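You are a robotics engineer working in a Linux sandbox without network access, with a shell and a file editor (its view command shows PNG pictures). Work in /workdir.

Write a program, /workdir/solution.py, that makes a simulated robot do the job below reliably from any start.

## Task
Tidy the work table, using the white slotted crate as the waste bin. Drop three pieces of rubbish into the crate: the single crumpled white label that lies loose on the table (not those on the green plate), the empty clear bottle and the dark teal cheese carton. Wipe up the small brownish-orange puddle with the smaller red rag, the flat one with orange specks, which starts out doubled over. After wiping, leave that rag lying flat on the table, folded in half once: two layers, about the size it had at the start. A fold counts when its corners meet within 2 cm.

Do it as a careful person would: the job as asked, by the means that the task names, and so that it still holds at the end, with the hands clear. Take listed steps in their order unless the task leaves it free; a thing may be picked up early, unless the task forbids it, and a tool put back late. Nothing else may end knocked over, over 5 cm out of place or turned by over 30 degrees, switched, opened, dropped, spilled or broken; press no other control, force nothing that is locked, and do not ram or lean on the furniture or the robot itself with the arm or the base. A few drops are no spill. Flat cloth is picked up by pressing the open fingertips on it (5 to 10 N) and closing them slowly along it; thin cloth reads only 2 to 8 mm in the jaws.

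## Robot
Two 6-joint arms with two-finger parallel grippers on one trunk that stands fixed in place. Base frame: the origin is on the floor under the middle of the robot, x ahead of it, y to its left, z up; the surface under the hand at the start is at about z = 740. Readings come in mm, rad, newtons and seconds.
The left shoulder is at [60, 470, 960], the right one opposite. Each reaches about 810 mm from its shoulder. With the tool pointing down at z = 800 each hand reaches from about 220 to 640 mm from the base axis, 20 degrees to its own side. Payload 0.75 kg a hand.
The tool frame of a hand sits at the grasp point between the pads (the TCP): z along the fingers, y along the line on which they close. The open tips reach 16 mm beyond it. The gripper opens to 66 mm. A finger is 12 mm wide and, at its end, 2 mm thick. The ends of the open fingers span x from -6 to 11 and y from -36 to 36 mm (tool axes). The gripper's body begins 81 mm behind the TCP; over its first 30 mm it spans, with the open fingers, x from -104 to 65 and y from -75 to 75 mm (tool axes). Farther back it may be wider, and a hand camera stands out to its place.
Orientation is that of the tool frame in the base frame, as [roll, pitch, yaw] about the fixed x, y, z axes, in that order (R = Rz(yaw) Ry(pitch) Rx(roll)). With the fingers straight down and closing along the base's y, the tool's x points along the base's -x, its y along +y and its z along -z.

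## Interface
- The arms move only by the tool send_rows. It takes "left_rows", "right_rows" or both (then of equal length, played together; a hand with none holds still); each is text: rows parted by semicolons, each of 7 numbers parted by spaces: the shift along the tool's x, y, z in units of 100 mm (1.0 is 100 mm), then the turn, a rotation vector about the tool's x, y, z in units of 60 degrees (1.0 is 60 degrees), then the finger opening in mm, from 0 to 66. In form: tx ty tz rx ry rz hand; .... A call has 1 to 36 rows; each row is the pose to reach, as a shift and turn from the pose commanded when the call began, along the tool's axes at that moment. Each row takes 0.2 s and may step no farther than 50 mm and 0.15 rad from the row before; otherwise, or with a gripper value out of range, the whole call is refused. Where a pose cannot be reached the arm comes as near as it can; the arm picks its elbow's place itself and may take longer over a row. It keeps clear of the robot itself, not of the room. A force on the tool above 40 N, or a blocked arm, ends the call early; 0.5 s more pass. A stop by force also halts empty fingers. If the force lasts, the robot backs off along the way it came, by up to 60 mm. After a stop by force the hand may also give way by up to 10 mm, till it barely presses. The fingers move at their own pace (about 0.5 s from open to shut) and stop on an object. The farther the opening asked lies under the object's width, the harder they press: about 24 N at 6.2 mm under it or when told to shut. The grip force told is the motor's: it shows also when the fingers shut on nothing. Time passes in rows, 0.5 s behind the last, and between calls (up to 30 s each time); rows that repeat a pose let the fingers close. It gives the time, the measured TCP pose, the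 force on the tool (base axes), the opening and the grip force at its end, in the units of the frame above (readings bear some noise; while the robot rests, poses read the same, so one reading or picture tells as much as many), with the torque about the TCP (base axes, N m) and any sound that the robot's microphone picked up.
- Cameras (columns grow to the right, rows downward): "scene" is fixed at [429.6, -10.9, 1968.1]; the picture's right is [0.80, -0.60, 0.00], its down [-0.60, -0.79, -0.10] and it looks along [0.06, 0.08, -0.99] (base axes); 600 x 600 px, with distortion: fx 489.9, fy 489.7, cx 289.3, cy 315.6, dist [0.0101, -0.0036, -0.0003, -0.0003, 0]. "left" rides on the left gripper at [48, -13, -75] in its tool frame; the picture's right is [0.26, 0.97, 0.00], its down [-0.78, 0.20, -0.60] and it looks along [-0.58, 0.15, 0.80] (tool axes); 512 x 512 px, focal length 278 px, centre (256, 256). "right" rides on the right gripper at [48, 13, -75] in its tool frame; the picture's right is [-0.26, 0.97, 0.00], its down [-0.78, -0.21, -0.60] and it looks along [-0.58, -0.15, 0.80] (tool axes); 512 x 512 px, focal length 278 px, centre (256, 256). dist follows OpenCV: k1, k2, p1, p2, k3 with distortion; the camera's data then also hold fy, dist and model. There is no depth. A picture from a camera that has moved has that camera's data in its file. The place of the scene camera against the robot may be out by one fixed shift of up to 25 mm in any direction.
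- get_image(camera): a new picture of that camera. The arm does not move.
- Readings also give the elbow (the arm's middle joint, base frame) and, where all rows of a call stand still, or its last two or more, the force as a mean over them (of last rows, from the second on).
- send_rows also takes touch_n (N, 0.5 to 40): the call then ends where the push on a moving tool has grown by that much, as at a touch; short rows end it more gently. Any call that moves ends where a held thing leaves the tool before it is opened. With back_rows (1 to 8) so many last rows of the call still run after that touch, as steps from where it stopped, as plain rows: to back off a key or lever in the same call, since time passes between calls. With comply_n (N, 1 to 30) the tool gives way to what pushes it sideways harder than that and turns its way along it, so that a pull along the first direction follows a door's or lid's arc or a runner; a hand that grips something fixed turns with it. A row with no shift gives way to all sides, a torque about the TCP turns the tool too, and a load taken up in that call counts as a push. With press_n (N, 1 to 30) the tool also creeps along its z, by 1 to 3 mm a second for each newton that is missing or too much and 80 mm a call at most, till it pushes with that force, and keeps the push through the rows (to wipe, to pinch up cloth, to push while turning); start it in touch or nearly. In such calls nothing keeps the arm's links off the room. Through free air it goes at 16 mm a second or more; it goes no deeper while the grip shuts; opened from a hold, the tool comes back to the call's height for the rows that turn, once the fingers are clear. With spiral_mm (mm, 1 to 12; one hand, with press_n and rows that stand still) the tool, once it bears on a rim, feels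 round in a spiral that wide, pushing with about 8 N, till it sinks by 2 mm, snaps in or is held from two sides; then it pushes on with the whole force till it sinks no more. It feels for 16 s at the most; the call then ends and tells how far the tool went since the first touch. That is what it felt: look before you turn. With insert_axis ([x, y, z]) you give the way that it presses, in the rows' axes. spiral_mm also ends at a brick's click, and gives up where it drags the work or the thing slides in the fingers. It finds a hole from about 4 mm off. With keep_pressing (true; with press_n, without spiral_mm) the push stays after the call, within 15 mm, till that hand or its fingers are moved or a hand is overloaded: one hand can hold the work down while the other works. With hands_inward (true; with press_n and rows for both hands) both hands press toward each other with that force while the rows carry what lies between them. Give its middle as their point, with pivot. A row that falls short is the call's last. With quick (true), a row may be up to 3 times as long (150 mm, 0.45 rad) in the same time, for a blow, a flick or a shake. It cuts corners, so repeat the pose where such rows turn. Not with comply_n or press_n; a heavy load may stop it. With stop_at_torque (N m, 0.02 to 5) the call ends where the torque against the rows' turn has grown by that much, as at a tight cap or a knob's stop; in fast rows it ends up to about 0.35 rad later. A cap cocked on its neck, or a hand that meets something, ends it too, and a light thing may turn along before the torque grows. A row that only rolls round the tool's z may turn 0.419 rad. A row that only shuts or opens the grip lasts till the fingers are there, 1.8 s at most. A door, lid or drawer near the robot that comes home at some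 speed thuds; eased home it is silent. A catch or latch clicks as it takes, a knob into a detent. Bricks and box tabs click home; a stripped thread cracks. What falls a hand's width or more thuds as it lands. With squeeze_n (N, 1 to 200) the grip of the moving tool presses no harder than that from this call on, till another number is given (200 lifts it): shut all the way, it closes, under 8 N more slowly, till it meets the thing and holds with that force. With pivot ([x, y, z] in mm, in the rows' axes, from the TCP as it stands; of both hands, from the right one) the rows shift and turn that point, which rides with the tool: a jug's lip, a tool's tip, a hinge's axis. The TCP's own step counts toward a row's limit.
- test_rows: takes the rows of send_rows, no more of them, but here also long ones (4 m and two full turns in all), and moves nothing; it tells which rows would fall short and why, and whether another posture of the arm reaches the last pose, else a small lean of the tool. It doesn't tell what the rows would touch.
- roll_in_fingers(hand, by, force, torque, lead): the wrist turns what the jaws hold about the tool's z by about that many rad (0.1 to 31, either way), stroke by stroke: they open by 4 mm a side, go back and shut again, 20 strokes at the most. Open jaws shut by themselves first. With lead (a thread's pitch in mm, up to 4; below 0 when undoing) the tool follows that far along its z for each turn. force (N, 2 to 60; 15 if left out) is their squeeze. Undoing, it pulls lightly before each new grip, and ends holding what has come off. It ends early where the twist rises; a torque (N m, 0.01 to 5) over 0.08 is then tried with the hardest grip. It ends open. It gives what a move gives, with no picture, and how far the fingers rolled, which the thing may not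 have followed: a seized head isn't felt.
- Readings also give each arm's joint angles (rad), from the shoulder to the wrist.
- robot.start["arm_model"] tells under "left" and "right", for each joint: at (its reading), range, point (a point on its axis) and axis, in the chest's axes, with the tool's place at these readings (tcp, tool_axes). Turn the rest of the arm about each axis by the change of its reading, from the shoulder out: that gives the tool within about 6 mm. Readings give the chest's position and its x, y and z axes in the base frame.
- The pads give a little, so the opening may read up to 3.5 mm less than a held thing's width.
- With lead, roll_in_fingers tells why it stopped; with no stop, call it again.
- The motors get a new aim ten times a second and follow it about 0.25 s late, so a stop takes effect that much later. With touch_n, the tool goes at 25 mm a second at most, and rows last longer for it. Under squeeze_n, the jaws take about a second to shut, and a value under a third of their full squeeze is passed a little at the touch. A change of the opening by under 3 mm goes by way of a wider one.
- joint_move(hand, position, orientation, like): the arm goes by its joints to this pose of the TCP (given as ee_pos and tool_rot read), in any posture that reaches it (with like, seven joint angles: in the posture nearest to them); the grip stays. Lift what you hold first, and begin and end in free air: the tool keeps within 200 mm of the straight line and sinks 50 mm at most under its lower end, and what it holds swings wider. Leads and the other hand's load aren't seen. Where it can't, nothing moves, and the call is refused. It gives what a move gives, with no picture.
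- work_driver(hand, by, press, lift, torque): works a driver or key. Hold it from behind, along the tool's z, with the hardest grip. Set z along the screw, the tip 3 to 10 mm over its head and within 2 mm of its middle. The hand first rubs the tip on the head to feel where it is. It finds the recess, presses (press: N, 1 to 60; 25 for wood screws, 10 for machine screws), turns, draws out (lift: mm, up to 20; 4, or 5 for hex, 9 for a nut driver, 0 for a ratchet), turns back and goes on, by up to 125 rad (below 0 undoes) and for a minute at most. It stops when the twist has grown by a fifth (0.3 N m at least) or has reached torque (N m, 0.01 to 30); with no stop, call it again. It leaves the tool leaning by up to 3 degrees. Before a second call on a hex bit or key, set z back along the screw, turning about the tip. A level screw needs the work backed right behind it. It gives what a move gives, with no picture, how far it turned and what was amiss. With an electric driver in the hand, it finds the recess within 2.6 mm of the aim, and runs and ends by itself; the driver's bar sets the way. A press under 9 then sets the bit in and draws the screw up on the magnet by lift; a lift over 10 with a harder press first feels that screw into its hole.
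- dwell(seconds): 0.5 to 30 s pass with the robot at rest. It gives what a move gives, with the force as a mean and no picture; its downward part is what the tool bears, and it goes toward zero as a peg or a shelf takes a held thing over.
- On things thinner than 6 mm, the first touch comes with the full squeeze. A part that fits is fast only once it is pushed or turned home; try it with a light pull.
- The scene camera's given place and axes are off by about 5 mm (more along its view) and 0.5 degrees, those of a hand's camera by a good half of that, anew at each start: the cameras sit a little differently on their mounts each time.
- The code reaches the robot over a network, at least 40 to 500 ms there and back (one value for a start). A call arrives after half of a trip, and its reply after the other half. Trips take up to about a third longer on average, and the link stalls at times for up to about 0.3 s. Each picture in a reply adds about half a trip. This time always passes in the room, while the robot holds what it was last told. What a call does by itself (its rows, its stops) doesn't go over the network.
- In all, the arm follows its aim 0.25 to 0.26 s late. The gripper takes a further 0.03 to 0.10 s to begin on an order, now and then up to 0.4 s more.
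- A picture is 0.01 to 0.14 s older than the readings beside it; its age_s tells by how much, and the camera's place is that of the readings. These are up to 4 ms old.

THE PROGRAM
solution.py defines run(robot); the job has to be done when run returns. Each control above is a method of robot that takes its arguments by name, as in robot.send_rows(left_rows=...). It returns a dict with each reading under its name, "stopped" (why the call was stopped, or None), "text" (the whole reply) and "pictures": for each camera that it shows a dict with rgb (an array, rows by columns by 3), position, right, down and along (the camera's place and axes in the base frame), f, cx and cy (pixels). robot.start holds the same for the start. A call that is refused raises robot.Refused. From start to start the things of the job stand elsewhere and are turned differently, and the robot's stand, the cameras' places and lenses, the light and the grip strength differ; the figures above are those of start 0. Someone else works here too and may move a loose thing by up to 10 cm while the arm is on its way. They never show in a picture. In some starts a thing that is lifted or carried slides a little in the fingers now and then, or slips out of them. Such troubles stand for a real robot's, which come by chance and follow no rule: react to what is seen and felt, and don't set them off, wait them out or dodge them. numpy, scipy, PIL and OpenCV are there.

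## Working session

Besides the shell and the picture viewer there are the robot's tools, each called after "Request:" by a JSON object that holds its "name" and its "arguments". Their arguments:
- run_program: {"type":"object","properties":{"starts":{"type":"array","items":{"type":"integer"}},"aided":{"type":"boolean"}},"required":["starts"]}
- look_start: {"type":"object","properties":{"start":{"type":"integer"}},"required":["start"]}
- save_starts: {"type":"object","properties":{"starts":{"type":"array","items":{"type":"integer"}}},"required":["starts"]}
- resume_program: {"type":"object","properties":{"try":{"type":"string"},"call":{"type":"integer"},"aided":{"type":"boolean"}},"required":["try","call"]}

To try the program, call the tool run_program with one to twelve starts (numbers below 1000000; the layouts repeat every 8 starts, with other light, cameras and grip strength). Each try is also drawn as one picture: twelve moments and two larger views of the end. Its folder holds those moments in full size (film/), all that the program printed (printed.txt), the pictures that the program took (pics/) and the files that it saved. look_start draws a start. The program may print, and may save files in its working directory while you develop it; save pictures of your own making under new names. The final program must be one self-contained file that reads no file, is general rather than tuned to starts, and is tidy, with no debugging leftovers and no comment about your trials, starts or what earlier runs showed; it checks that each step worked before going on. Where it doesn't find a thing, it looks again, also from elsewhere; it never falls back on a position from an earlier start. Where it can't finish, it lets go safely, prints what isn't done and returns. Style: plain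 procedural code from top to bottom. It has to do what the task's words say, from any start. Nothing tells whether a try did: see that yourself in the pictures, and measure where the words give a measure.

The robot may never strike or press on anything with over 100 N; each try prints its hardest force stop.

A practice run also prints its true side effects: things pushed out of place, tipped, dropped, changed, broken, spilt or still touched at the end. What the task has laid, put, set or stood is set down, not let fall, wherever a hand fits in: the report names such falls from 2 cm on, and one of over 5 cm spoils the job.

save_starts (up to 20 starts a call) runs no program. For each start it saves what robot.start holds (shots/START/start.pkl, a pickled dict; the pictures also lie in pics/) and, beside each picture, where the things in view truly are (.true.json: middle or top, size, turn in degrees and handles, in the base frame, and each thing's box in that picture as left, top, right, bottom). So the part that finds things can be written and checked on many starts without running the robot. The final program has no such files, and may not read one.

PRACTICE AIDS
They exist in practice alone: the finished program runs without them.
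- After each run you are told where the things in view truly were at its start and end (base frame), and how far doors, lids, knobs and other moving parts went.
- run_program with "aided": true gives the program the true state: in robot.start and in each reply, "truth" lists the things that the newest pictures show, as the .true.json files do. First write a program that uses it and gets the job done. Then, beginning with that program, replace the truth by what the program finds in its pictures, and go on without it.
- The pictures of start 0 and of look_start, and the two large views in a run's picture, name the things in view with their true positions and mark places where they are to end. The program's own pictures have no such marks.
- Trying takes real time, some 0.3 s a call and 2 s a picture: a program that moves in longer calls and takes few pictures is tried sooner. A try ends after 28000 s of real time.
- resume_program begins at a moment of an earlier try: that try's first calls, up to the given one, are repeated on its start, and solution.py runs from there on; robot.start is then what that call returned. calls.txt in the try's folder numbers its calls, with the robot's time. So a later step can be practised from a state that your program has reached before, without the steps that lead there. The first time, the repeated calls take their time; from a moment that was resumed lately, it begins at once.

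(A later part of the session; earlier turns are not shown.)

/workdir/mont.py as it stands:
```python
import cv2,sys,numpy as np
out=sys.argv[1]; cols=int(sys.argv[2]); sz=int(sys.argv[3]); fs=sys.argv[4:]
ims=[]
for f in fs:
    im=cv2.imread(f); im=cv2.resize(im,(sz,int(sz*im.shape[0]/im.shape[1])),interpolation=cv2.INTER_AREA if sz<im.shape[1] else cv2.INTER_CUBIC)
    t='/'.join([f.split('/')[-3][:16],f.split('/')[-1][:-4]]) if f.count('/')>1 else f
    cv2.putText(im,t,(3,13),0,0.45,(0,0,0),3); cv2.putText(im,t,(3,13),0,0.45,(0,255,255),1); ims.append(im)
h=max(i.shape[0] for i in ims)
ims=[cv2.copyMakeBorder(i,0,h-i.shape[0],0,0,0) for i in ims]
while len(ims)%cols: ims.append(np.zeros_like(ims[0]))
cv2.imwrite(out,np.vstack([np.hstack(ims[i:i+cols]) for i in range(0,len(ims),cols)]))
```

Request:
{"name": "run_program", "arguments": {"starts": [1000,2001,3002,4003,5004,6005,7006,8007,123453,987652]}}

```text
start 1000: the program ran to its end; ended at 294 s after 158 calls; force stops 0; side effects: spoilt label on the floor; picture: runs/053_start1000/film.png
truly, at the start (base frame, mm): crumpled label middle [360.0, 200.0, 742.0], its own corners [[342.0, 220.0, 740.0], [338.0, 183.0, 742.0], [378.0, 180.0, 742.0], [382.0, 216.0, 740.0]], 100% lying open; slotted crate middle [785.0, 331.0, 812.0], turned -6.0 degrees; empty bottle middle [432.0, 248.0, 817.0], turned -44.0 degrees; cheese carton middle [320.0, 100.0, 757.0], turned -90.0 degrees; small rag middle [380.0, -20.0, 742.0], its own corners [[278.0, -24.0, 740.0], [300.0, -20.0, 743.0], [465.0, -64.0, 744.0], [446.0, -92.0, 740.0]], 69% lying open; white work table top [587.0, -84.0, 740.0], turned -90.0 degrees; bottle cap middle [432.0, 248.0, 888.0], turned -44.0 degrees; glue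 cap middle [461.0, -271.0, 753.0], turned -57.0 degrees; paper label middle [526.0, -175.0, 750.0], its own corners [[505.0, -192.0, 756.0], [510.0, -153.0, 756.0], [548.0, -157.0, 746.0], [543.0, -197.0, 745.0]], 100% lying open; paper label middle [542.0, -142.0, 751.0], its own corners [[557.0, -165.0, 745.0], [565.0, -126.0, 748.0], [528.0, -120.0, 762.0], [518.0, -157.0, 753.0]], 100% lying open; paper label middle [540.0, -152.0, 751.0], its own corners [[516.0, -141.0, 761.0], [552.0, -126.0, 752.0], [566.0, -163.0, 746.0], [528.0, -177.0, 749.0]], 100% lying open; paper label middle [537.0, -206.0, 748.0], its own corners [[516.0, -188.0, 753.0], [520.0, -228.0, 753.0], [559.0, -224.0, 746.0], [554.0, -184.0, 743.0]], 100% lying open; paper label middle [545.0, -219.0, 748.0], its own corners [[521.0, -204.0, 751.0], [531.0, -243.0, 753.0], [569.0, -233.0, 746.0], [559.0, -194.0, 745.0]], 100% lying open; paper label middle [554.0, -193.0, 745.0], its own corners [[566.0, -219.0, 744.0], [529.0, -205.0, 750.0], [543.0, -168.0, 746.0], [580.0, -182.0, 743.0]], 100% lying open; paper label middle [565.0, -163.0, 745.0], its own corners [[575.0, -189.0, 744.0], [591.0, -152.0, 744.0], [554.0, -137.0, 749.0], [539.0, -174.0, 748.0]], 100% lying open; paper label middle [581.0, -115.0, 750.0], its own corners [[608.0, -107.0, 750.0], [573.0, -89.0, 759.0], [554.0, -123.0, 751.0], [589.0, -141.0, 743.0]], 100% lying open
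truly, at the end (base frame, mm): slotted crate middle [785.0, 331.0, 812.0], turned -6.0 degrees; empty bottle middle [728.0, 299.0, 769.0], turned 78.0 degrees; cheese carton middle [793.0, 457.0, 762.0], turned 9.0 degrees; small rag middle [329.0, -224.0, 743.0], its own corners [[230.0, -226.0, 740.0], [244.0, -227.0, 742.0], [405.0, -283.0, 744.0], [398.0, -286.0, 740.0]], 61% lying open; white work table top [587.0, -84.0, 740.0], turned -90.0 degrees; large rag middle [320.0, -520.0, 751.0], its own corners [[279.0, -423.0, 740.0], [336.0, -616.0, 740.0], [389.0, -596.0, 740.0], [337.0, -421.0, 740.0]], 43% lying open; paper strip middle [551.0, -431.0, 740.0], its own corners [[562.0, -424.0, 741.0], [522.0, -434.0, 740.0], [524.0, -441.0, 740.0], [578.0, -431.0, 741.0]], 100% lying open; glue cap middle [461.0, -271.0, 753.0], turned -57.0 degrees

start 2001: the program ran to its end; ended at 665 s after 337 calls; force stops 0; side effects: none; picture: runs/053_start2001/film.png
truly, at the start (base frame, mm): crumpled label middle [360.0, 250.0, 742.0], its own corners [[342.0, 270.0, 740.0], [338.0, 233.0, 742.0], [378.0, 230.0, 742.0], [382.0, 266.0, 740.0]], 100% lying open; slotted crate middle [785.0, 295.0, 812.0], turned -91.0 degrees; empty bottle middle [426.0, 203.0, 817.0], turned -29.0 degrees; cheese carton middle [320.0, 150.0, 757.0], turned -90.0 degrees; small rag middle [380.0, 30.0, 742.0], its own corners [[278.0, 26.0, 740.0], [300.0, 30.0, 743.0], [465.0, -14.0, 744.0], [446.0, -42.0, 740.0]], 69% lying open; white work table top [587.0, -34.0, 740.0], turned -90.0 degrees; bottle cap middle [426.0, 203.0, 888.0], turned -29.0 degrees; paper label middle [526.0, -125.0, 750.0], its own corners [[505.0, -142.0, 756.0], [510.0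, -103.0, 756.0], [548.0, -107.0, 746.0], [543.0, -147.0, 745.0]], 100% lying open; paper label middle [542.0, -92.0, 751.0], its own corners [[557.0, -115.0, 745.0], [565.0, -76.0, 748.0], [528.0, -70.0, 762.0], [518.0, -107.0, 753.0]], 100% lying open; glue cap middle [461.0, -221.0, 753.0], turned -57.0 degrees; paper label middle [540.0, -102.0, 751.0], its own corners [[516.0, -91.0, 761.0], [552.0, -76.0, 752.0], [566.0, -113.0, 746.0], [528.0, -127.0, 749.0]], 100% lying open; paper label middle [537.0, -156.0, 748.0], its own corners [[516.0, -138.0, 753.0], [520.0, -178.0, 753.0], [559.0, -174.0, 746.0], [554.0, -134.0, 743.0]], 100% lying open; paper label middle [581.0, -65.0, 750.0], its own corners [[608.0, -57.0, 750.0], [573.0, -39.0, 759.0], [554.0, -73.0, 751.0], [589.0, -91.0, 743.0]], 100% lying open; paper label middle [565.0, -113.0, 745.0], its own corners [[575.0, -139.0, 744.0], [591.0, -102.0, 744.0], [554.0, -87.0, 749.0], [539.0, -124.0, 748.0]], 100% lying open; paper label middle [545.0, -169.0, 748.0], its own corners [[521.0, -154.0, 751.0], [531.0, -193.0, 753.0], [569.0, -183.0, 746.0], [559.0, -144.0, 745.0]], 100% lying open; paper label middle [554.0, -143.0, 745.0], its own corners [[566.0, -169.0, 744.0], [529.0, -155.0, 750.0], [543.0, -118.0, 746.0], [580.0, -132.0, 743.0]], 100% lying open
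truly, at the end (base frame, mm): crumpled label middle [752.0, 272.0, 752.0], its own corners [[774.0, 269.0, 746.0], [750.0, 286.0, 751.0], [738.0, 269.0, 764.0], [744.0, 261.0, 759.0]], 52% lying open; slotted crate middle [785.0, 295.0, 812.0], turned -91.0 degrees; empty bottle middle [673.0, 364.0, 822.0], turned -2.0 degrees; cheese carton middle [709.0, 230.0, 762.0], turned -8.0 degrees; small rag middle [321.0, -180.0, 743.0], its own corners [[223.0, -191.0, 740.0], [237.0, -185.0, 750.0], [401.0, -234.0, 746.0], [396.0, -236.0, 741.0]], 61% lying open; white work table top [587.0, -34.0, 740.0], turned -90.0 degrees; large rag middle [320.0, -470.0, 751.0], its own corners [[279.0, -373.0, 740.0], [336.0, -566.0, 740.0], [389.0, -546.0, 740.0], [337.0, -371.0, 740.0]], 43% lying open; paper strip middle [551.0, -381.0, 740.0], its own corners [[562.0, -374.0, 741.0], [522.0, -384.0, 740.0], [524.0, -391.0, 740.0], [578.0, -381.0, 741.0]], 100% lying open; bottle cap middle [673.0, 364.0, 893.0], turned -2.0 degrees; glue cap middle [461.0, -221.0, 753.0], turned -57.0 degrees

start 3002: the program ran to its end; ended at 340 s after 188 calls; force stops 0; side effects: none; picture: runs/053_start3002/film.png
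truly, at the start (base frame, mm): crumpled label middle [360.0, 250.0, 742.0], its own corners [[342.0, 270.0, 740.0], [338.0, 233.0, 742.0], [378.0, 230.0, 742.0], [382.0, 266.0, 740.0]], 100% lying open; slotted crate middle [751.0, 270.0, 812.0], turned 91.0 degrees; empty bottle middle [428.0, 197.0, 817.0], turned -171.0 degrees; cheese carton middle [320.0, 150.0, 757.0], turned -90.0 degrees; small rag middle [380.0, 30.0, 742.0], its own corners [[278.0, 26.0, 740.0], [300.0, 30.0, 743.0], [465.0, -14.0, 744.0], [446.0, -42.0, 740.0]], 69% lying open; white work table top [587.0, -34.0, 740.0], turned -90.0 degrees; bottle cap middle [428.0, 197.0, 888.0], turned -171.0 degrees; glue cap middle [461.0, -221.0, 753.0], turned -57.0 degrees; paper label middle [526.0, -125.0, 750.0], its own corners [[505.0, -142.0, 756.0], [510.0, -103.0, 756.0], [548.0, -107.0, 746.0], [543.0, -147.0, 745.0]], 100% lying open; paper label middle [542.0, -92.0, 751.0], its own corners [[557.0, -115.0, 745.0], [565.0, -76.0, 748.0], [528.0, -70.0, 762.0], [518.0, -107.0, 753.0]], 100% lying open; paper label middle [540.0, -102.0, 751.0], its own corners [[516.0, -91.0, 761.0], [552.0, -76.0, 752.0], [566.0, -113.0, 746.0], [528.0, -127.0, 749.0]], 100% lying open; paper label middle [537.0, -156.0, 748.0], its own corners [[516.0, -138.0, 753.0], [520.0, -178.0, 753.0], [559.0, -174.0, 746.0], [554.0, -134.0, 743.0]], 100% lying open; paper label middle [545.0, -169.0, 748.0], its own corners [[521.0, -154.0, 751.0], [531.0, -193.0, 753.0], [569.0, -183.0, 746.0], [559.0, -144.0, 745.0]], 100% lying open; paper label middle [554.0, -143.0, 745.0], its own corners [[566.0, -169.0, 744.0], [529.0, -155.0, 750.0], [543.0, -118.0, 746.0], [580.0, -132.0, 743.0]], 100% lying open;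 paper label middle [565.0, -113.0, 745.0], its own corners [[575.0, -139.0, 744.0], [591.0, -102.0, 744.0], [554.0, -87.0, 749.0], [539.0, -124.0, 748.0]], 100% lying open; paper label middle [567.0, -119.0, 746.0], its own corners [[545.0, -137.0, 746.0], [585.0, -141.0, 744.0], [589.0, -101.0, 745.0], [549.0, -98.0, 749.0]], 100% lying open
truly, at the end (base frame, mm): crumpled label middle [708.0, 237.0, 754.0], its own corners [[698.0, 238.0, 768.0], [714.0, 253.0, 753.0], [689.0, 238.0, 750.0], [714.0, 219.0, 758.0]], 45% lying open; slotted crate middle [751.0, 270.0, 812.0], turned 91.0 degrees; empty bottle middle [637.0, 296.0, 822.0], turned -153.0 degrees; cheese carton middle [815.0, 356.0, 762.0], turned -6.0 degrees; small rag middle [325.0, -171.0, 743.0], its own corners [[228.0, -185.0, 743.0], [240.0, -176.0, 742.0], [404.0, -222.0, 744.0], [394.0, -231.0, 740.0]], 60% lying open; white work table top [587.0, -34.0, 740.0], turned -90.0 degrees; large rag middle [320.0, -470.0, 751.0], its own corners [[279.0, -373.0, 740.0], [336.0, -566.0, 740.0], [389.0, -546.0, 740.0], [337.0, -371.0, 740.0]], 43% lying open; paper strip middle [551.0, -381.0, 740.0], its own corners [[562.0, -374.0, 741.0], [522.0, -384.0, 740.0], [524.0, -391.0, 740.0], [578.0, -381.0, 741.0]], 100% lying open; bottle cap middle [637.0, 296.0, 893.0], turned -153.0 degrees

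start 4003: the program ran to its end; ended at 284 s after 169 calls; force stops 0; side effects: none; picture: runs/053_start4003/film.png
truly, at the start (base frame, mm): crumpled label middle [360.0, 200.0, 742.0], its own corners [[342.0, 220.0, 740.0], [338.0, 184.0, 742.0], [378.0, 180.0, 742.0], [382.0, 216.0, 740.0]], 100% lying open; slotted crate middle [751.0, 328.0, 812.0], turned -99.0 degrees; empty bottle middle [443.0, 228.0, 817.0], turned -32.0 degrees; cheese carton middle [320.0, 100.0, 757.0], turned -90.0 degrees; small rag middle [380.0, -20.0, 742.0], its own corners [[278.0, -24.0, 740.0], [300.0, -20.0, 743.0], [465.0, -64.0, 744.0], [446.0, -92.0, 740.0]], 69% lying open; white work table top [588.0, -83.0, 740.0], turned -90.0 degrees; bottle cap middle [443.0, 228.0, 888.0], turned -32.0 degrees; paper label middle [542.0, -141.0, 751.0], its own corners [[557.0, -165.0, 745.0], [565.0, -126.0, 748.0], [528.0, -119.0, 762.0], [518.0, -157.0, 753.0]], 100% lying open; paper label middle [526.0, -175.0, 750.0], its own corners [[505.0, -192.0, 756.0], [510.0, -152.0, 756.0], [548.0, -157.0, 746.0], [543.0, -197.0, 745.0]], 100% lying open; paper label middle [540.0, -151.0, 751.0], its own corners [[516.0, -141.0, 761.0], [552.0, -126.0, 752.0], [566.0, -162.0, 746.0], [528.0, -177.0, 749.0]], 100% lying open; glue cap middle [461.0, -271.0, 753.0], turned -56.0 degrees; paper label middle [537.0, -206.0, 748.0], its own corners [[516.0, -188.0, 753.0], [520.0, -228.0, 753.0], [559.0, -223.0, 746.0], [554.0, -184.0, 743.0]], 100% lying open; paper label middle [581.0, -115.0, 750.0], its own corners [[608.0, -107.0, 750.0], [573.0, -89.0, 759.0], [554.0, -123.0, 751.0], [589.0, -141.0, 743.0]], 100% lying open; bottle cap middle [690.0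, -64.0, 888.0], turned -94.0 degrees; paper label middle [565.0, -163.0, 745.0], its own corners [[575.0, -189.0, 744.0], [591.0, -152.0, 744.0], [554.0, -137.0, 749.0], [539.0, -174.0, 748.0]], 100% lying open; paper label middle [585.0, -125.0, 749.0], its own corners [[605.0, -106.0, 751.0], [604.0, -145.0, 744.0], [564.0, -144.0, 746.0], [566.0, -105.0, 754.0]], 100% lying open
truly, at the end (base frame, mm): crumpled label middle [748.0, 389.0, 749.0], its own corners [[763.0, 371.0, 748.0], [768.0, 398.0, 745.0], [736.0, 403.0, 753.0], [729.0, 381.0, 757.0]], 69% lying open; slotted crate middle [751.0, 328.0, 812.0], turned -99.0 degrees; empty bottle middle [635.0, 363.0, 769.0], turned 81.0 degrees; cheese carton middle [816.0, 234.0, 762.0], turned -27.0 degrees; small rag middle [331.0, -227.0, 743.0], its own corners [[233.0, -226.0, 740.0], [245.0, -228.0, 742.0], [404.0, -290.0, 744.0], [401.0, -288.0, 740.0]], 58% lying open; white work table top [588.0, -83.0, 740.0], turned -90.0 degrees; large rag middle [320.0, -520.0, 751.0], its own corners [[279.0, -423.0, 740.0], [336.0, -616.0, 740.0], [389.0, -595.0, 740.0], [337.0, -420.0, 740.0]], 43% lying open; paper strip middle [551.0, -431.0, 740.0], its own corners [[562.0, -424.0, 741.0], [522.0, -434.0, 740.0], [524.0, -440.0, 740.0], [578.0, -431.0, 741.0]], 100% lying open; bottle cap middle [565.0, 374.0, 769.0], turned 81.0 degrees; glue cap middle [461.0, -271.0, 753.0], turned -56.0 degrees

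start 5004: the program ran to its end; ended at 267 s after 173 calls; force stops 0; side effects: none; picture: runs/053_start5004/film.png
truly, at the start (base frame, mm): crumpled label middle [360.0, 350.0, 742.0], its own corners [[342.0, 370.0, 740.0], [338.0, 334.0, 742.0], [378.0, 330.0, 742.0], [382.0, 366.0, 740.0]], 100% lying open; slotted crate middle [716.0, 372.0, 812.0], turned -90.0 degrees; empty bottle middle [411.0, 251.0, 817.0], turned 167.0 degrees; cheese carton middle [320.0, 250.0, 757.0], turned -90.0 degrees; small rag middle [380.0, 130.0, 742.0], its own corners [[278.0, 126.0, 740.0], [300.0, 130.0, 743.0], [465.0, 86.0, 744.0], [446.0, 58.0, 740.0]], 69% lying open; white work table top [588.0, 67.0, 740.0], turned -90.0 degrees; bottle cap middle [411.0, 251.0, 888.0], turned 167.0 degrees; large rag middle [320.0, -370.0, 751.0], its own corners [[279.0, -273.0, 740.0], [336.0, -466.0, 740.0], [389.0, -445.0, 740.0], [337.0, -270.0, 740.0]], 43% lying open; paper strip middle [551.0, -281.0, 740.0], its own corners [[562.0, -274.0, 741.0], [522.0, -284.0, 740.0], [524.0, -290.0, 740.0], [578.0, -281.0, 741.0]], 100% lying open; label sheet middle [701.0, -394.0, 741.0], its own corners [[560.0, -267.0, 740.0], [530.0, -475.0, 740.0], [840.0, -520.0, 746.0], [870.0, -313.0, 751.0]], 100% lying open; paper strip middle [706.0, -343.0, 741.0], its own corners [[593.0, -338.0, 741.0], [593.0, -341.0, 741.0], [815.0, -360.0, 744.0], [767.0, -340.0, 741.0]], 100% lying open
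truly, at the end (base frame, mm): crumpled label middle [696.0, 326.0, 749.0], its own corners [[717.0, 328.0, 753.0], [696.0, 344.0, 748.0], [676.0, 324.0, 758.0], [702.0, 308.0, 747.0]], 59% lying open; slotted crate middle [716.0, 371.0, 812.0], turned -90.0 degrees; empty bottle middle [598.0, 350.0, 822.0], turned -173.0 degrees; cheese carton middle [627.0, 445.0, 762.0], turned -4.0 degrees; small rag middle [320.0, -76.0, 744.0], its own corners [[224.0, -97.0, 744.0], [236.0, -89.0, 743.0], [405.0, -117.0, 744.0], [394.0, -132.0, 740.0]], 60% lying open; white work table top [588.0, 67.0, 740.0], turned -90.0 degrees; large rag middle [320.0, -370.0, 751.0], its own corners [[279.0, -273.0, 740.0], [336.0, -466.0, 740.0], [389.0, -445.0, 740.0], [337.0, -270.0, 740.0]], 43% lying open; bottle cap middle [598.0, 350.0, 893.0], turned -173.0 degrees

start 6005: the program ran to its end; ended at 834 s after 472 calls; force stops 0; side effects: none; picture: runs/053_start6005/film.png
truly, at the start (base frame, mm): crumpled label middle [360.0, 200.0, 742.0], its own corners [[342.0, 220.0, 740.0], [338.0, 183.0, 742.0], [378.0, 180.0, 742.0], [382.0, 216.0, 740.0]], 100% lying open; slotted crate middle [708.0, 359.0, 812.0], turned -61.0 degrees; empty bottle middle [521.0, 8.0, 817.0], turned 78.0 degrees; cheese carton middle [320.0, 100.0, 757.0], turned -90.0 degrees; small rag middle [380.0, -20.0, 742.0], its own corners [[278.0, -24.0, 740.0], [300.0, -20.0, 743.0], [465.0, -64.0, 744.0], [446.0, -92.0, 740.0]], 69% lying open; white work table top [587.0, -84.0, 740.0], turned -90.0 degrees; bottle cap middle [521.0, 8.0, 888.0], turned 78.0 degrees; glue cap middle [461.0, -271.0, 753.0], turned -57.0 degrees; paper label middle [526.0,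 -175.0, 750.0], its own corners [[505.0, -192.0, 756.0], [510.0, -153.0, 756.0], [548.0, -157.0, 746.0], [543.0, -197.0, 745.0]], 100% lying open; paper label middle [542.0, -142.0, 751.0], its own corners [[557.0, -165.0, 745.0], [565.0, -126.0, 748.0], [528.0, -120.0, 762.0], [518.0, -157.0, 753.0]], 100% lying open; paper label middle [540.0, -152.0, 751.0], its own corners [[516.0, -141.0, 761.0], [552.0, -126.0, 752.0], [566.0, -163.0, 746.0], [528.0, -177.0, 749.0]], 100% lying open; paper label middle [537.0, -206.0, 748.0], its own corners [[516.0, -188.0, 753.0], [520.0, -228.0, 753.0], [559.0, -224.0, 746.0], [554.0, -184.0, 743.0]], 100% lying open; paper label middle [545.0, -219.0, 748.0], its own corners [[521.0, -204.0, 751.0], [531.0, -243.0, 753.0], [569.0, -233.0, 746.0], [559.0, -194.0, 745.0]], 100% lying open; paper label middle [554.0, -193.0, 745.0], its own corners [[566.0, -219.0, 744.0], [529.0, -205.0, 750.0], [543.0, -168.0, 746.0], [580.0, -182.0, 743.0]], 100% lying open; paper label middle [581.0, -115.0, 750.0], its own corners [[608.0, -107.0, 750.0], [573.0, -89.0, 759.0], [554.0, -123.0, 751.0], [589.0, -141.0, 743.0]], 100% lying open; paper label middle [567.0, -169.0, 746.0], its own corners [[545.0, -187.0, 746.0], [585.0, -191.0, 744.0], [589.0, -151.0, 745.0], [549.0, -148.0, 749.0]], 100% lying open
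truly, at the end (base frame, mm): crumpled label middle [732.0, 391.0, 749.0], its own corners [[719.0, 405.0, 751.0], [717.0, 381.0, 748.0], [732.0, 372.0, 750.0], [744.0, 402.0, 762.0]], 58% lying open; slotted crate middle [708.0, 359.0, 812.0], turned -61.0 degrees; empty bottle middle [654.0, 335.0, 769.0], turned 80.0 degrees; cheese carton middle [770.0, 444.0, 762.0], turned 0.0 degrees; small rag middle [304.0, -243.0, 744.0], its own corners [[222.0, -298.0, 740.0], [232.0, -271.0, 741.0], [399.0, -251.0, 747.0], [387.0, -277.0, 748.0]], 58% lying open; white work table top [587.0, -84.0, 740.0], turned -90.0 degrees; large rag middle [320.0, -520.0, 751.0], its own corners [[279.0, -423.0, 740.0], [336.0, -616.0, 740.0], [389.0, -596.0, 740.0], [337.0, -421.0, 740.0]], 43% lying open; paper strip middle [551.0, -431.0, 740.0], its own corners [[562.0, -424.0, 741.0], [522.0, -434.0, 740.0], [524.0, -441.0, 740.0], [578.0, -431.0, 741.0]], 100% lying open; glue cap middle [461.0, -271.0, 753.0], turned -57.0 degrees
Not done: folding the rag: the corners of the rag still look 19 and 13 mm apart

start 7006: the program ran to its end; ended at 294 s after 163 calls; force stops 0; side effects: none; picture: runs/053_start7006/film.png
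truly, at the start (base frame, mm): crumpled label middle [360.0, 250.0, 742.0], its own corners [[342.0, 270.0, 740.0], [338.0, 234.0, 742.0], [378.0, 230.0, 742.0], [382.0, 266.0, 740.0]], 100% lying open; slotted crate middle [762.0, 375.0, 812.0], turned 119.0 degrees; empty bottle middle [436.0, 212.0, 817.0], turned 24.0 degrees; cheese carton middle [320.0, 150.0, 757.0], turned -90.0 degrees; small rag middle [380.0, 30.0, 742.0], its own corners [[278.0, 26.0, 740.0], [300.0, 30.0, 743.0], [465.0, -14.0, 744.0], [446.0, -42.0, 740.0]], 69% lying open; white work table top [588.0, -33.0, 740.0], turned -90.0 degrees; bottle cap middle [436.0, 212.0, 888.0], turned 24.0 degrees; glue cap middle [461.0, -221.0, 753.0], turned -56.0 degrees; paper label middle [526.0, -125.0, 750.0], its own corners [[505.0, -142.0, 756.0], [510.0, -102.0, 756.0], [548.0, -107.0, 746.0], [543.0, -147.0, 745.0]], 100% lying open; paper label middle [540.0, -101.0, 751.0], its own corners [[516.0, -91.0, 761.0], [552.0, -76.0, 752.0], [566.0, -112.0, 746.0], [528.0, -127.0, 749.0]], 100% lying open; paper label middle [542.0, -91.0, 751.0], its own corners [[557.0, -115.0, 745.0], [565.0, -76.0, 748.0], [528.0, -69.0, 762.0], [518.0, -107.0, 753.0]], 100% lying open; paper label middle [537.0, -156.0, 748.0], its own corners [[516.0, -138.0, 753.0], [520.0, -178.0, 753.0], [559.0, -173.0, 746.0], [554.0, -134.0, 743.0]], 100% lying open; paper label middle [545.0, -168.0, 748.0], its own corners [[521.0, -154.0, 751.0], [531.0, -192.0, 753.0], [569.0, -183.0, 746.0], [559.0, -144.0, 745.0]], 100% lying open; paper label middle [554.0, -143.0, 745.0], its own corners [[566.0, -169.0, 744.0], [529.0, -155.0, 750.0], [543.0, -117.0, 746.0], [580.0, -132.0, 743.0]], 100% lying open; paper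 label middle [565.0, -113.0, 745.0], its own corners [[575.0, -139.0, 744.0], [591.0, -102.0, 744.0], [554.0, -87.0, 749.0], [539.0, -124.0, 748.0]], 100% lying open; paper label middle [567.0, -119.0, 746.0], its own corners [[545.0, -137.0, 746.0], [585.0, -141.0, 744.0], [589.0, -101.0, 745.0], [549.0, -98.0, 749.0]], 100% lying open
truly, at the end (base frame, mm): slotted crate middle [762.0, 375.0, 812.0], turned 119.0 degrees; empty bottle middle [709.0, 420.0, 769.0], turned -86.0 degrees; cheese carton middle [701.0, 283.0, 766.0], turned 16.0 degrees; small rag middle [330.0, -182.0, 743.0], its own corners [[230.0, -178.0, 740.0], [245.0, -182.0, 742.0], [404.0, -243.0, 744.0], [395.0, -247.0, 740.0]], 60% lying open; white work table top [588.0, -33.0, 740.0], turned -90.0 degrees; large rag middle [320.0, -470.0, 751.0], its own corners [[279.0, -373.0, 740.0], [336.0, -566.0, 740.0], [389.0, -545.0, 740.0], [337.0, -370.0, 740.0]], 43% lying open; paper strip middle [551.0, -381.0, 740.0], its own corners [[562.0, -374.0, 741.0], [522.0, -384.0, 740.0], [524.0, -390.0, 740.0], [578.0, -381.0, 741.0]], 100% lying open; bottle cap middle [638.0, 415.0, 769.0], turned -86.0 degrees; glue cap middle [461.0, -221.0, 753.0], turned -56.0 degrees

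start 8007: the program ran to its end; ended at 280 s after 163 calls; force stops 0; side effects: none; picture: runs/053_start8007/film.png
truly, at the start (base frame, mm): crumpled label middle [360.0, 200.0, 742.0], its own corners [[342.0, 220.0, 740.0], [338.0, 183.0, 742.0], [378.0, 180.0, 742.0], [382.0, 216.0, 740.0]], 100% lying open; slotted crate middle [760.0, 337.0, 812.0], turned -150.0 degrees; empty bottle middle [445.0, 132.0, 817.0], turned 116.0 degrees; cheese carton middle [320.0, 100.0, 757.0], turned -90.0 degrees; small rag middle [380.0, -20.0, 742.0], its own corners [[278.0, -24.0, 740.0], [300.0, -20.0, 743.0], [465.0, -64.0, 744.0], [446.0, -92.0, 740.0]], 69% lying open; white work table top [587.0, -84.0, 740.0], turned -90.0 degrees; bottle cap middle [445.0, 132.0, 888.0], turned 116.0 degrees; paper label middle [526.0, -175.0, 750.0], its own corners [[505.0, -192.0, 756.0], [510.0, -153.0, 756.0], [548.0, -157.0, 746.0], [543.0, -197.0, 745.0]], 100% lying open; glue cap middle [461.0, -271.0, 753.0], turned -57.0 degrees; paper label middle [542.0, -142.0, 751.0], its own corners [[557.0, -165.0, 745.0], [565.0, -126.0, 748.0], [528.0, -120.0, 762.0], [518.0, -157.0, 753.0]], 100% lying open; paper label middle [540.0, -152.0, 751.0], its own corners [[516.0, -141.0, 761.0], [552.0, -126.0, 752.0], [566.0, -163.0, 746.0], [528.0, -177.0, 749.0]], 100% lying open; paper label middle [537.0, -206.0, 748.0], its own corners [[516.0, -188.0, 753.0], [520.0, -228.0, 753.0], [559.0, -224.0, 746.0], [554.0, -184.0, 743.0]], 100% lying open; paper label middle [581.0, -115.0, 750.0], its own corners [[608.0, -107.0, 750.0], [573.0, -89.0, 759.0], [554.0, -123.0, 751.0], [589.0, -141.0, 743.0]], 100% lying open; paper label middle [554.0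, -193.0, 745.0], its own corners [[566.0, -219.0, 744.0], [529.0, -205.0, 750.0], [543.0, -168.0, 746.0], [580.0, -182.0, 743.0]], 100% lying open; paper label middle [545.0, -219.0, 748.0], its own corners [[521.0, -204.0, 751.0], [531.0, -243.0, 753.0], [569.0, -233.0, 746.0], [559.0, -194.0, 745.0]], 100% lying open; paper label middle [567.0, -169.0, 746.0], its own corners [[545.0, -187.0, 746.0], [585.0, -191.0, 744.0], [589.0, -151.0, 745.0], [549.0, -148.0, 749.0]], 100% lying open
truly, at the end (base frame, mm): crumpled label middle [768.0, 376.0, 751.0], its own corners [[781.0, 373.0, 768.0], [771.0, 395.0, 747.0], [747.0, 371.0, 756.0], [775.0, 358.0, 749.0]], 54% lying open; slotted crate middle [760.0, 337.0, 812.0], turned -150.0 degrees; empty bottle middle [718.0, 352.0, 769.0], turned -100.0 degrees; cheese carton middle [791.0, 429.0, 762.0], turned 0.0 degrees; small rag middle [328.0, -232.0, 743.0], its own corners [[229.0, -243.0, 740.0], [244.0, -243.0, 743.0], [411.0, -280.0, 744.0], [401.0, -289.0, 740.0]], 61% lying open; white work table top [587.0, -84.0, 740.0], turned -90.0 degrees; large rag middle [320.0, -520.0, 751.0], its own corners [[279.0, -423.0, 740.0], [336.0, -616.0, 740.0], [389.0, -596.0, 740.0], [337.0, -421.0, 740.0]], 43% lying open; paper strip middle [551.0, -431.0, 740.0], its own corners [[562.0, -424.0, 741.0], [522.0, -434.0, 740.0], [524.0, -441.0, 740.0], [578.0, -431.0, 741.0]], 100% lying open; glue cap middle [461.0, -271.0, 753.0], turned -57.0 degrees

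start 123453: the program ran to its end; ended at 346 s after 166 calls; force stops 0; side effects: none; picture: runs/053_start123453/film.png
truly, at the start (base frame, mm): crumpled label middle [360.0, 200.0, 742.0], its own corners [[342.0, 220.0, 740.0], [338.0, 184.0, 742.0], [378.0, 180.0, 742.0], [382.0, 216.0, 740.0]], 100% lying open; slotted crate middle [708.0, 359.0, 812.0], turned -60.0 degrees; empty bottle middle [521.0, 8.0, 817.0], turned 78.0 degrees; cheese carton middle [320.0, 100.0, 757.0], turned -90.0 degrees; small rag middle [380.0, -20.0, 742.0], its own corners [[278.0, -24.0, 740.0], [300.0, -20.0, 743.0], [465.0, -64.0, 744.0], [446.0, -92.0, 740.0]], 69% lying open; white work table top [588.0, -83.0, 740.0], turned -90.0 degrees; bottle cap middle [521.0, 8.0, 888.0], turned 78.0 degrees; paper label middle [526.0, -175.0, 750.0], its own corners [[505.0, -192.0, 756.0], [510.0, -152.0, 756.0], [548.0, -157.0, 746.0], [543.0, -197.0, 745.0]], 100% lying open; glue cap middle [461.0, -271.0, 753.0], turned -56.0 degrees; paper label middle [542.0, -141.0, 751.0], its own corners [[557.0, -165.0, 745.0], [565.0, -126.0, 748.0], [528.0, -119.0, 762.0], [518.0, -157.0, 753.0]], 100% lying open; paper label middle [540.0, -151.0, 751.0], its own corners [[516.0, -141.0, 761.0], [552.0, -126.0, 752.0], [566.0, -162.0, 746.0], [528.0, -177.0, 749.0]], 100% lying open; paper label middle [537.0, -206.0, 748.0], its own corners [[516.0, -188.0, 753.0], [520.0, -228.0, 753.0], [559.0, -223.0, 746.0], [554.0, -184.0, 743.0]], 100% lying open; paper label middle [581.0, -115.0, 750.0], its own corners [[608.0, -107.0, 750.0], [573.0, -89.0, 759.0], [554.0, -123.0, 751.0], [589.0, -141.0, 743.0]], 100% lying open; paper label middle [545.0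, -218.0, 748.0], its own corners [[521.0, -204.0, 751.0], [531.0, -242.0, 753.0], [569.0, -233.0, 746.0], [559.0, -194.0, 745.0]], 100% lying open; paper label middle [554.0, -193.0, 745.0], its own corners [[566.0, -219.0, 744.0], [529.0, -205.0, 750.0], [543.0, -167.0, 746.0], [580.0, -182.0, 743.0]], 100% lying open; paper label middle [567.0, -169.0, 746.0], its own corners [[545.0, -187.0, 746.0], [585.0, -191.0, 744.0], [589.0, -151.0, 745.0], [549.0, -148.0, 749.0]], 100% lying open
truly, at the end (base frame, mm): crumpled label middle [733.0, 383.0, 749.0], its own corners [[755.0, 370.0, 746.0], [749.0, 397.0, 745.0], [714.0, 396.0, 754.0], [716.0, 364.0, 750.0]], 79% lying open; slotted crate middle [708.0, 359.0, 812.0], turned -61.0 degrees; empty bottle middle [650.0, 335.0, 769.0], turned 78.0 degrees; cheese carton middle [773.0, 447.0, 762.0], turned 12.0 degrees; small rag middle [329.0, -227.0, 743.0], its own corners [[231.0, -234.0, 744.0], [244.0, -231.0, 744.0], [404.0, -285.0, 744.0], [397.0, -289.0, 740.0]], 60% lying open; white work table top [588.0, -83.0, 740.0], turned -90.0 degrees; large rag middle [320.0, -520.0, 751.0], its own corners [[279.0, -423.0, 740.0], [336.0, -616.0, 740.0], [389.0, -595.0, 740.0], [337.0, -420.0, 740.0]], 43% lying open; paper strip middle [551.0, -431.0, 740.0], its own corners [[562.0, -424.0, 741.0], [522.0, -434.0, 740.0], [524.0, -440.0, 740.0], [578.0, -431.0, 741.0]], 100% lying open; glue cap middle [461.0, -271.0, 753.0], turned -56.0 degrees

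start 987652: the program ran to its end; ended at 344 s after 204 calls; force stops 0; side effects: none; picture: runs/053_start987652/film.png
truly, at the start (base frame, mm): crumpled label middle [360.0, 350.0, 742.0], its own corners [[342.0, 370.0, 740.0], [338.0, 334.0, 742.0], [378.0, 330.0, 742.0], [382.0, 366.0, 740.0]], 100% lying open; slotted crate middle [716.0, 372.0, 812.0], turned -90.0 degrees; empty bottle middle [411.0, 251.0, 817.0], turned 167.0 degrees; cheese carton middle [320.0, 250.0, 757.0], turned -90.0 degrees; small rag middle [380.0, 130.0, 742.0], its own corners [[278.0, 126.0, 740.0], [300.0, 130.0, 743.0], [465.0, 86.0, 744.0], [446.0, 58.0, 740.0]], 69% lying open; white work table top [588.0, 67.0, 740.0], turned -90.0 degrees; bottle cap middle [411.0, 251.0, 888.0], turned 167.0 degrees; large rag middle [320.0, -370.0, 751.0], its own corners [[279.0, -273.0, 740.0], [336.0, -466.0, 740.0], [389.0, -445.0, 740.0], [337.0, -270.0, 740.0]], 43% lying open; paper strip middle [551.0, -281.0, 740.0], its own corners [[562.0, -274.0, 741.0], [522.0, -284.0, 740.0], [524.0, -290.0, 740.0], [578.0, -281.0, 741.0]], 100% lying open; label sheet middle [701.0, -394.0, 741.0], its own corners [[560.0, -267.0, 740.0], [530.0, -475.0, 740.0], [840.0, -520.0, 746.0], [870.0, -313.0, 751.0]], 100% lying open; paper strip middle [706.0, -343.0, 741.0], its own corners [[593.0, -338.0, 741.0], [593.0, -341.0, 741.0], [815.0, -360.0, 744.0], [767.0, -340.0, 741.0]], 100% lying open
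truly, at the end (base frame, mm): crumpled label middle [739.0, 373.0, 751.0], its own corners [[760.0, 375.0, 758.0], [734.0, 394.0, 749.0], [724.0, 363.0, 763.0], [751.0, 357.0, 746.0]], 63% lying open; slotted crate middle [716.0, 371.0, 812.0], turned -90.0 degrees; empty bottle middle [604.0, 447.0, 822.0], turned -163.0 degrees; cheese carton middle [619.0, 320.0, 762.0], turned -17.0 degrees; small rag middle [315.0, -77.0, 743.0], its own corners [[220.0, -104.0, 740.0], [234.0, -99.0, 743.0], [404.0, -117.0, 745.0], [396.0, -121.0, 740.0]], 60% lying open; white work table top [588.0, 67.0, 740.0], turned -90.0 degrees; large rag middle [320.0, -370.0, 751.0], its own corners [[279.0, -273.0, 740.0], [336.0, -466.0, 740.0], [389.0, -445.0, 740.0], [337.0, -270.0, 740.0]], 43% lying open; bottle cap middle [604.0, 447.0, 893.0], turned -163.0 degrees
```

```bash
cd /workdir; ls runs/053_start1000 runs/053_start1000/film; ls runs/053_start1000/pics | grep png | tr '\n' ' '; cat runs/053_start1000/printed.txt; sed -n 1,75p runs/053_start1000/calls.txt | tr '\n' ';' | sed 's/ s send_rows/s/g; s/ s get_image/I/g'; cat runs/053_start1000/pics/$(ls runs/053_start1000/pics | grep json | sed -n 8p)
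```

```text
runs/053_start1000:
calls.txt
film
film.png
pics
printed.txt
solution.py

runs/053_start1000/film:
00_0s.png
01_20s.png
02_33s.png
03_53s.png
04_82s.png
05_94s.png
06_120s.png
07_142s.png
08_183s.png
09_216s.png
10_242s.png
11_294s.png
000_left.png 000_right.png 000_scene.png 004_scene.png 006_left.png 009_left.png 011_left.png 014_scene.png 016_left.png 019_left.png 021_scene.png 023_left.png 026_left.png 028_scene.png 030_left.png 033_left.png 038_left.png 054_scene.png 066_left.png 068_left.png 075_left.png 087_scene.png 095_left.png 098_left.png 102_left.png 114_scene.png 122_left.png 125_scene.png 127_right.png 129_right.png 131_right.png 133_right.png 136_scene.png 138_right.png 140_right.png 142_right.png 147_right.png 152_right.png 159_right.png 161_right.png 163_right.png 168_right.png 175_right.png 187_right.png 1 3.9s;2 6.5s;3 6.7I;4 11.1s;5 11.3I;6 13.1s;7 13.3I;8 14.8s;9 15.1I;10 19.8s;11 20.1I;12 24.3s;13 24.5I;14 27.7s;15 27.9I;16 32.5s;17 32.7I;18 36.2s;19 36.4I;20 37.8s;21 38.1I;22 41.5s;23 41.7I;24 44.6s;25 44.8I;26 47.0s;27 47.4I;28 51.0s;29 52.5s;30 54.1s;31 54.3I;32 56.0s;33 56.9s;34 58.5s;35 60.9s;36 63.2s;37 65.6s;38 71.0s;39 71.9s;40 73.7s;41 75.9s;42 81.8s;43 82.0I;44 86.2s;45 88.5s;46 90.9s;47 94.1s;48 95.6s;49 97.2s;50 100.2s;51 102.1s;52 102.4I;53 104.6s;54 104.8I;55 106.5s;56 107.5s;57 109.1s;58 110.3s;59 111.9s;60 112.1I;61 113.3s;62 114.9s;63 116.4s;64 119.0s;65 120.0s;66 121.5s;67 123.7s;68 134.7s;69 134.9I;70 139.1s;71 142.3s;72 143.7s;73 144.8s;74 147.4s;75 149.1s;{"position": [598.7, 217.1, 1985.5], "right": [-0.6772, 0.7358, 0.0], "down": [0.7309, 0.6727, -0.1151], "along": [-0.0847, -0.0779, -0.9934], "f": 619.4, "cx": 289.3, "cy": 315.6, "fy": 619.1, "dist": [0.0101, -0.0036, -0.0003, -0.0003, 0], "model": "radial", "age_s":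 0.014}
```

View /workdir/runs/053_start1000/film.png

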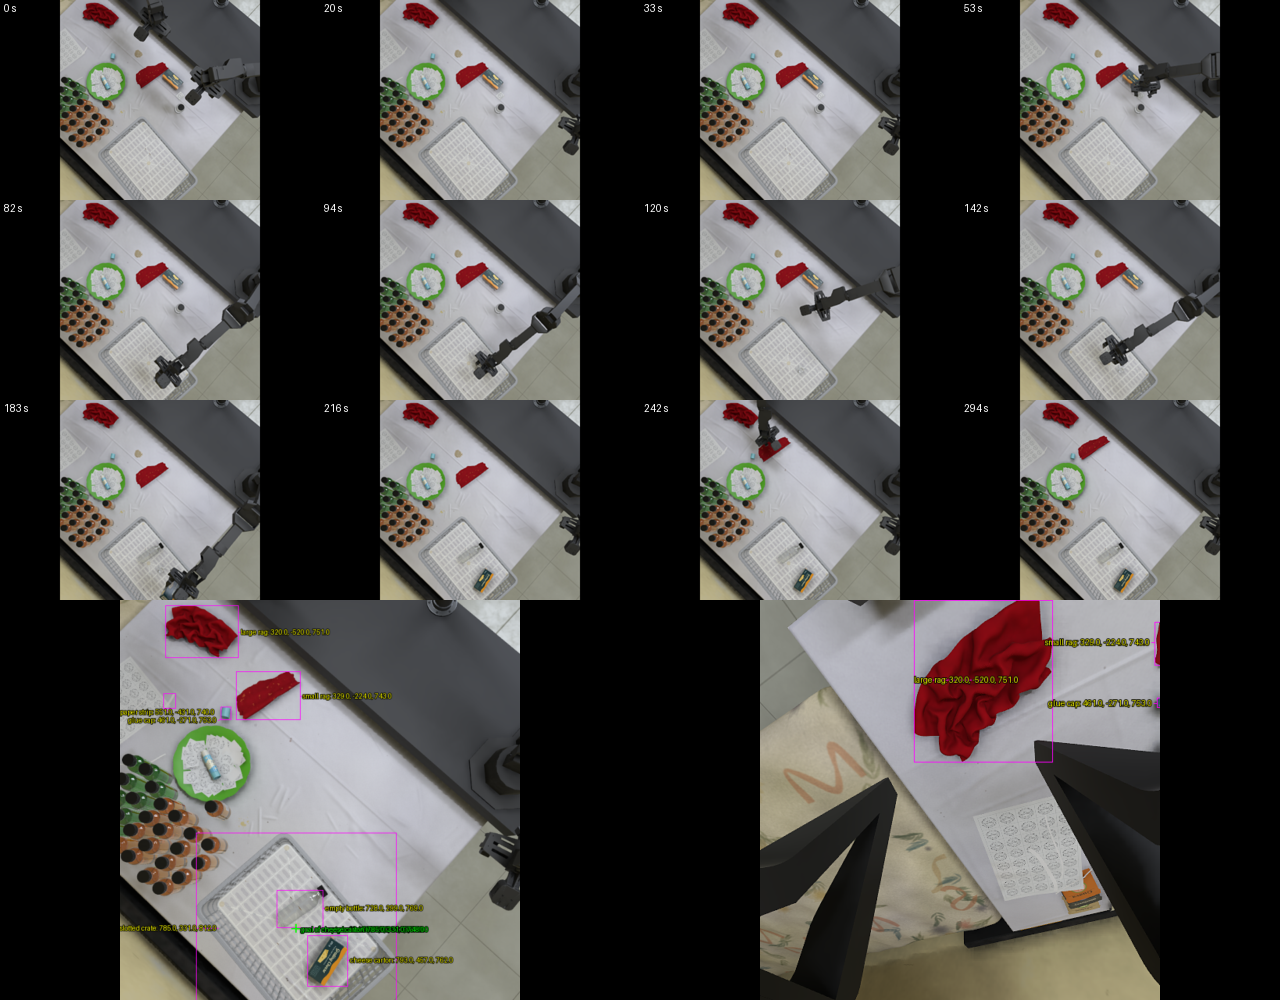

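```bash
cd /workdir && python mont.py v/a.png 4 400 runs/053_start1000/pics/066_left.png runs/053_start1000/pics/087_scene.png runs/053_start1000/film/07_142s.png runs/053_start1000/pics/095_left.png runs/053_start1000/pics/114_scene.png runs/053_start1000/film/08_183s.png runs/053_start1000/pics/122_left.png runs/053_start1000/pics/125_scene.png; sed -n 66,104p runs/053_start1000/calls.txt | tr '\n' ';' | sed 's/ s send_rows/s/g; s/ s get_image/I/g'
```

```text
66 121.5s;67 123.7s;68 134.7s;69 134.9I;70 139.1s;71 142.3s;72 143.7s;73 144.8s;74 147.4s;75 149.1s;76 149.4I;77 152.8s;78 153.0I;79 156.4s;80 158.0s;81 159.6s;82 159.8I;83 161.2s;84 162.7s;85 164.7s;86 167.1s;87 168.0s;88 169.6s;89 171.8s;90 183.2s;91 183.5I;92 186.8s;93 190.1s;94 191.4s;95 192.6s;96 194.5s;97 196.3s;98 196.6I;99 199.5s;100 200.5s;101 200.7I;102 205.3s;103 205.5I;104 206.8s;
```

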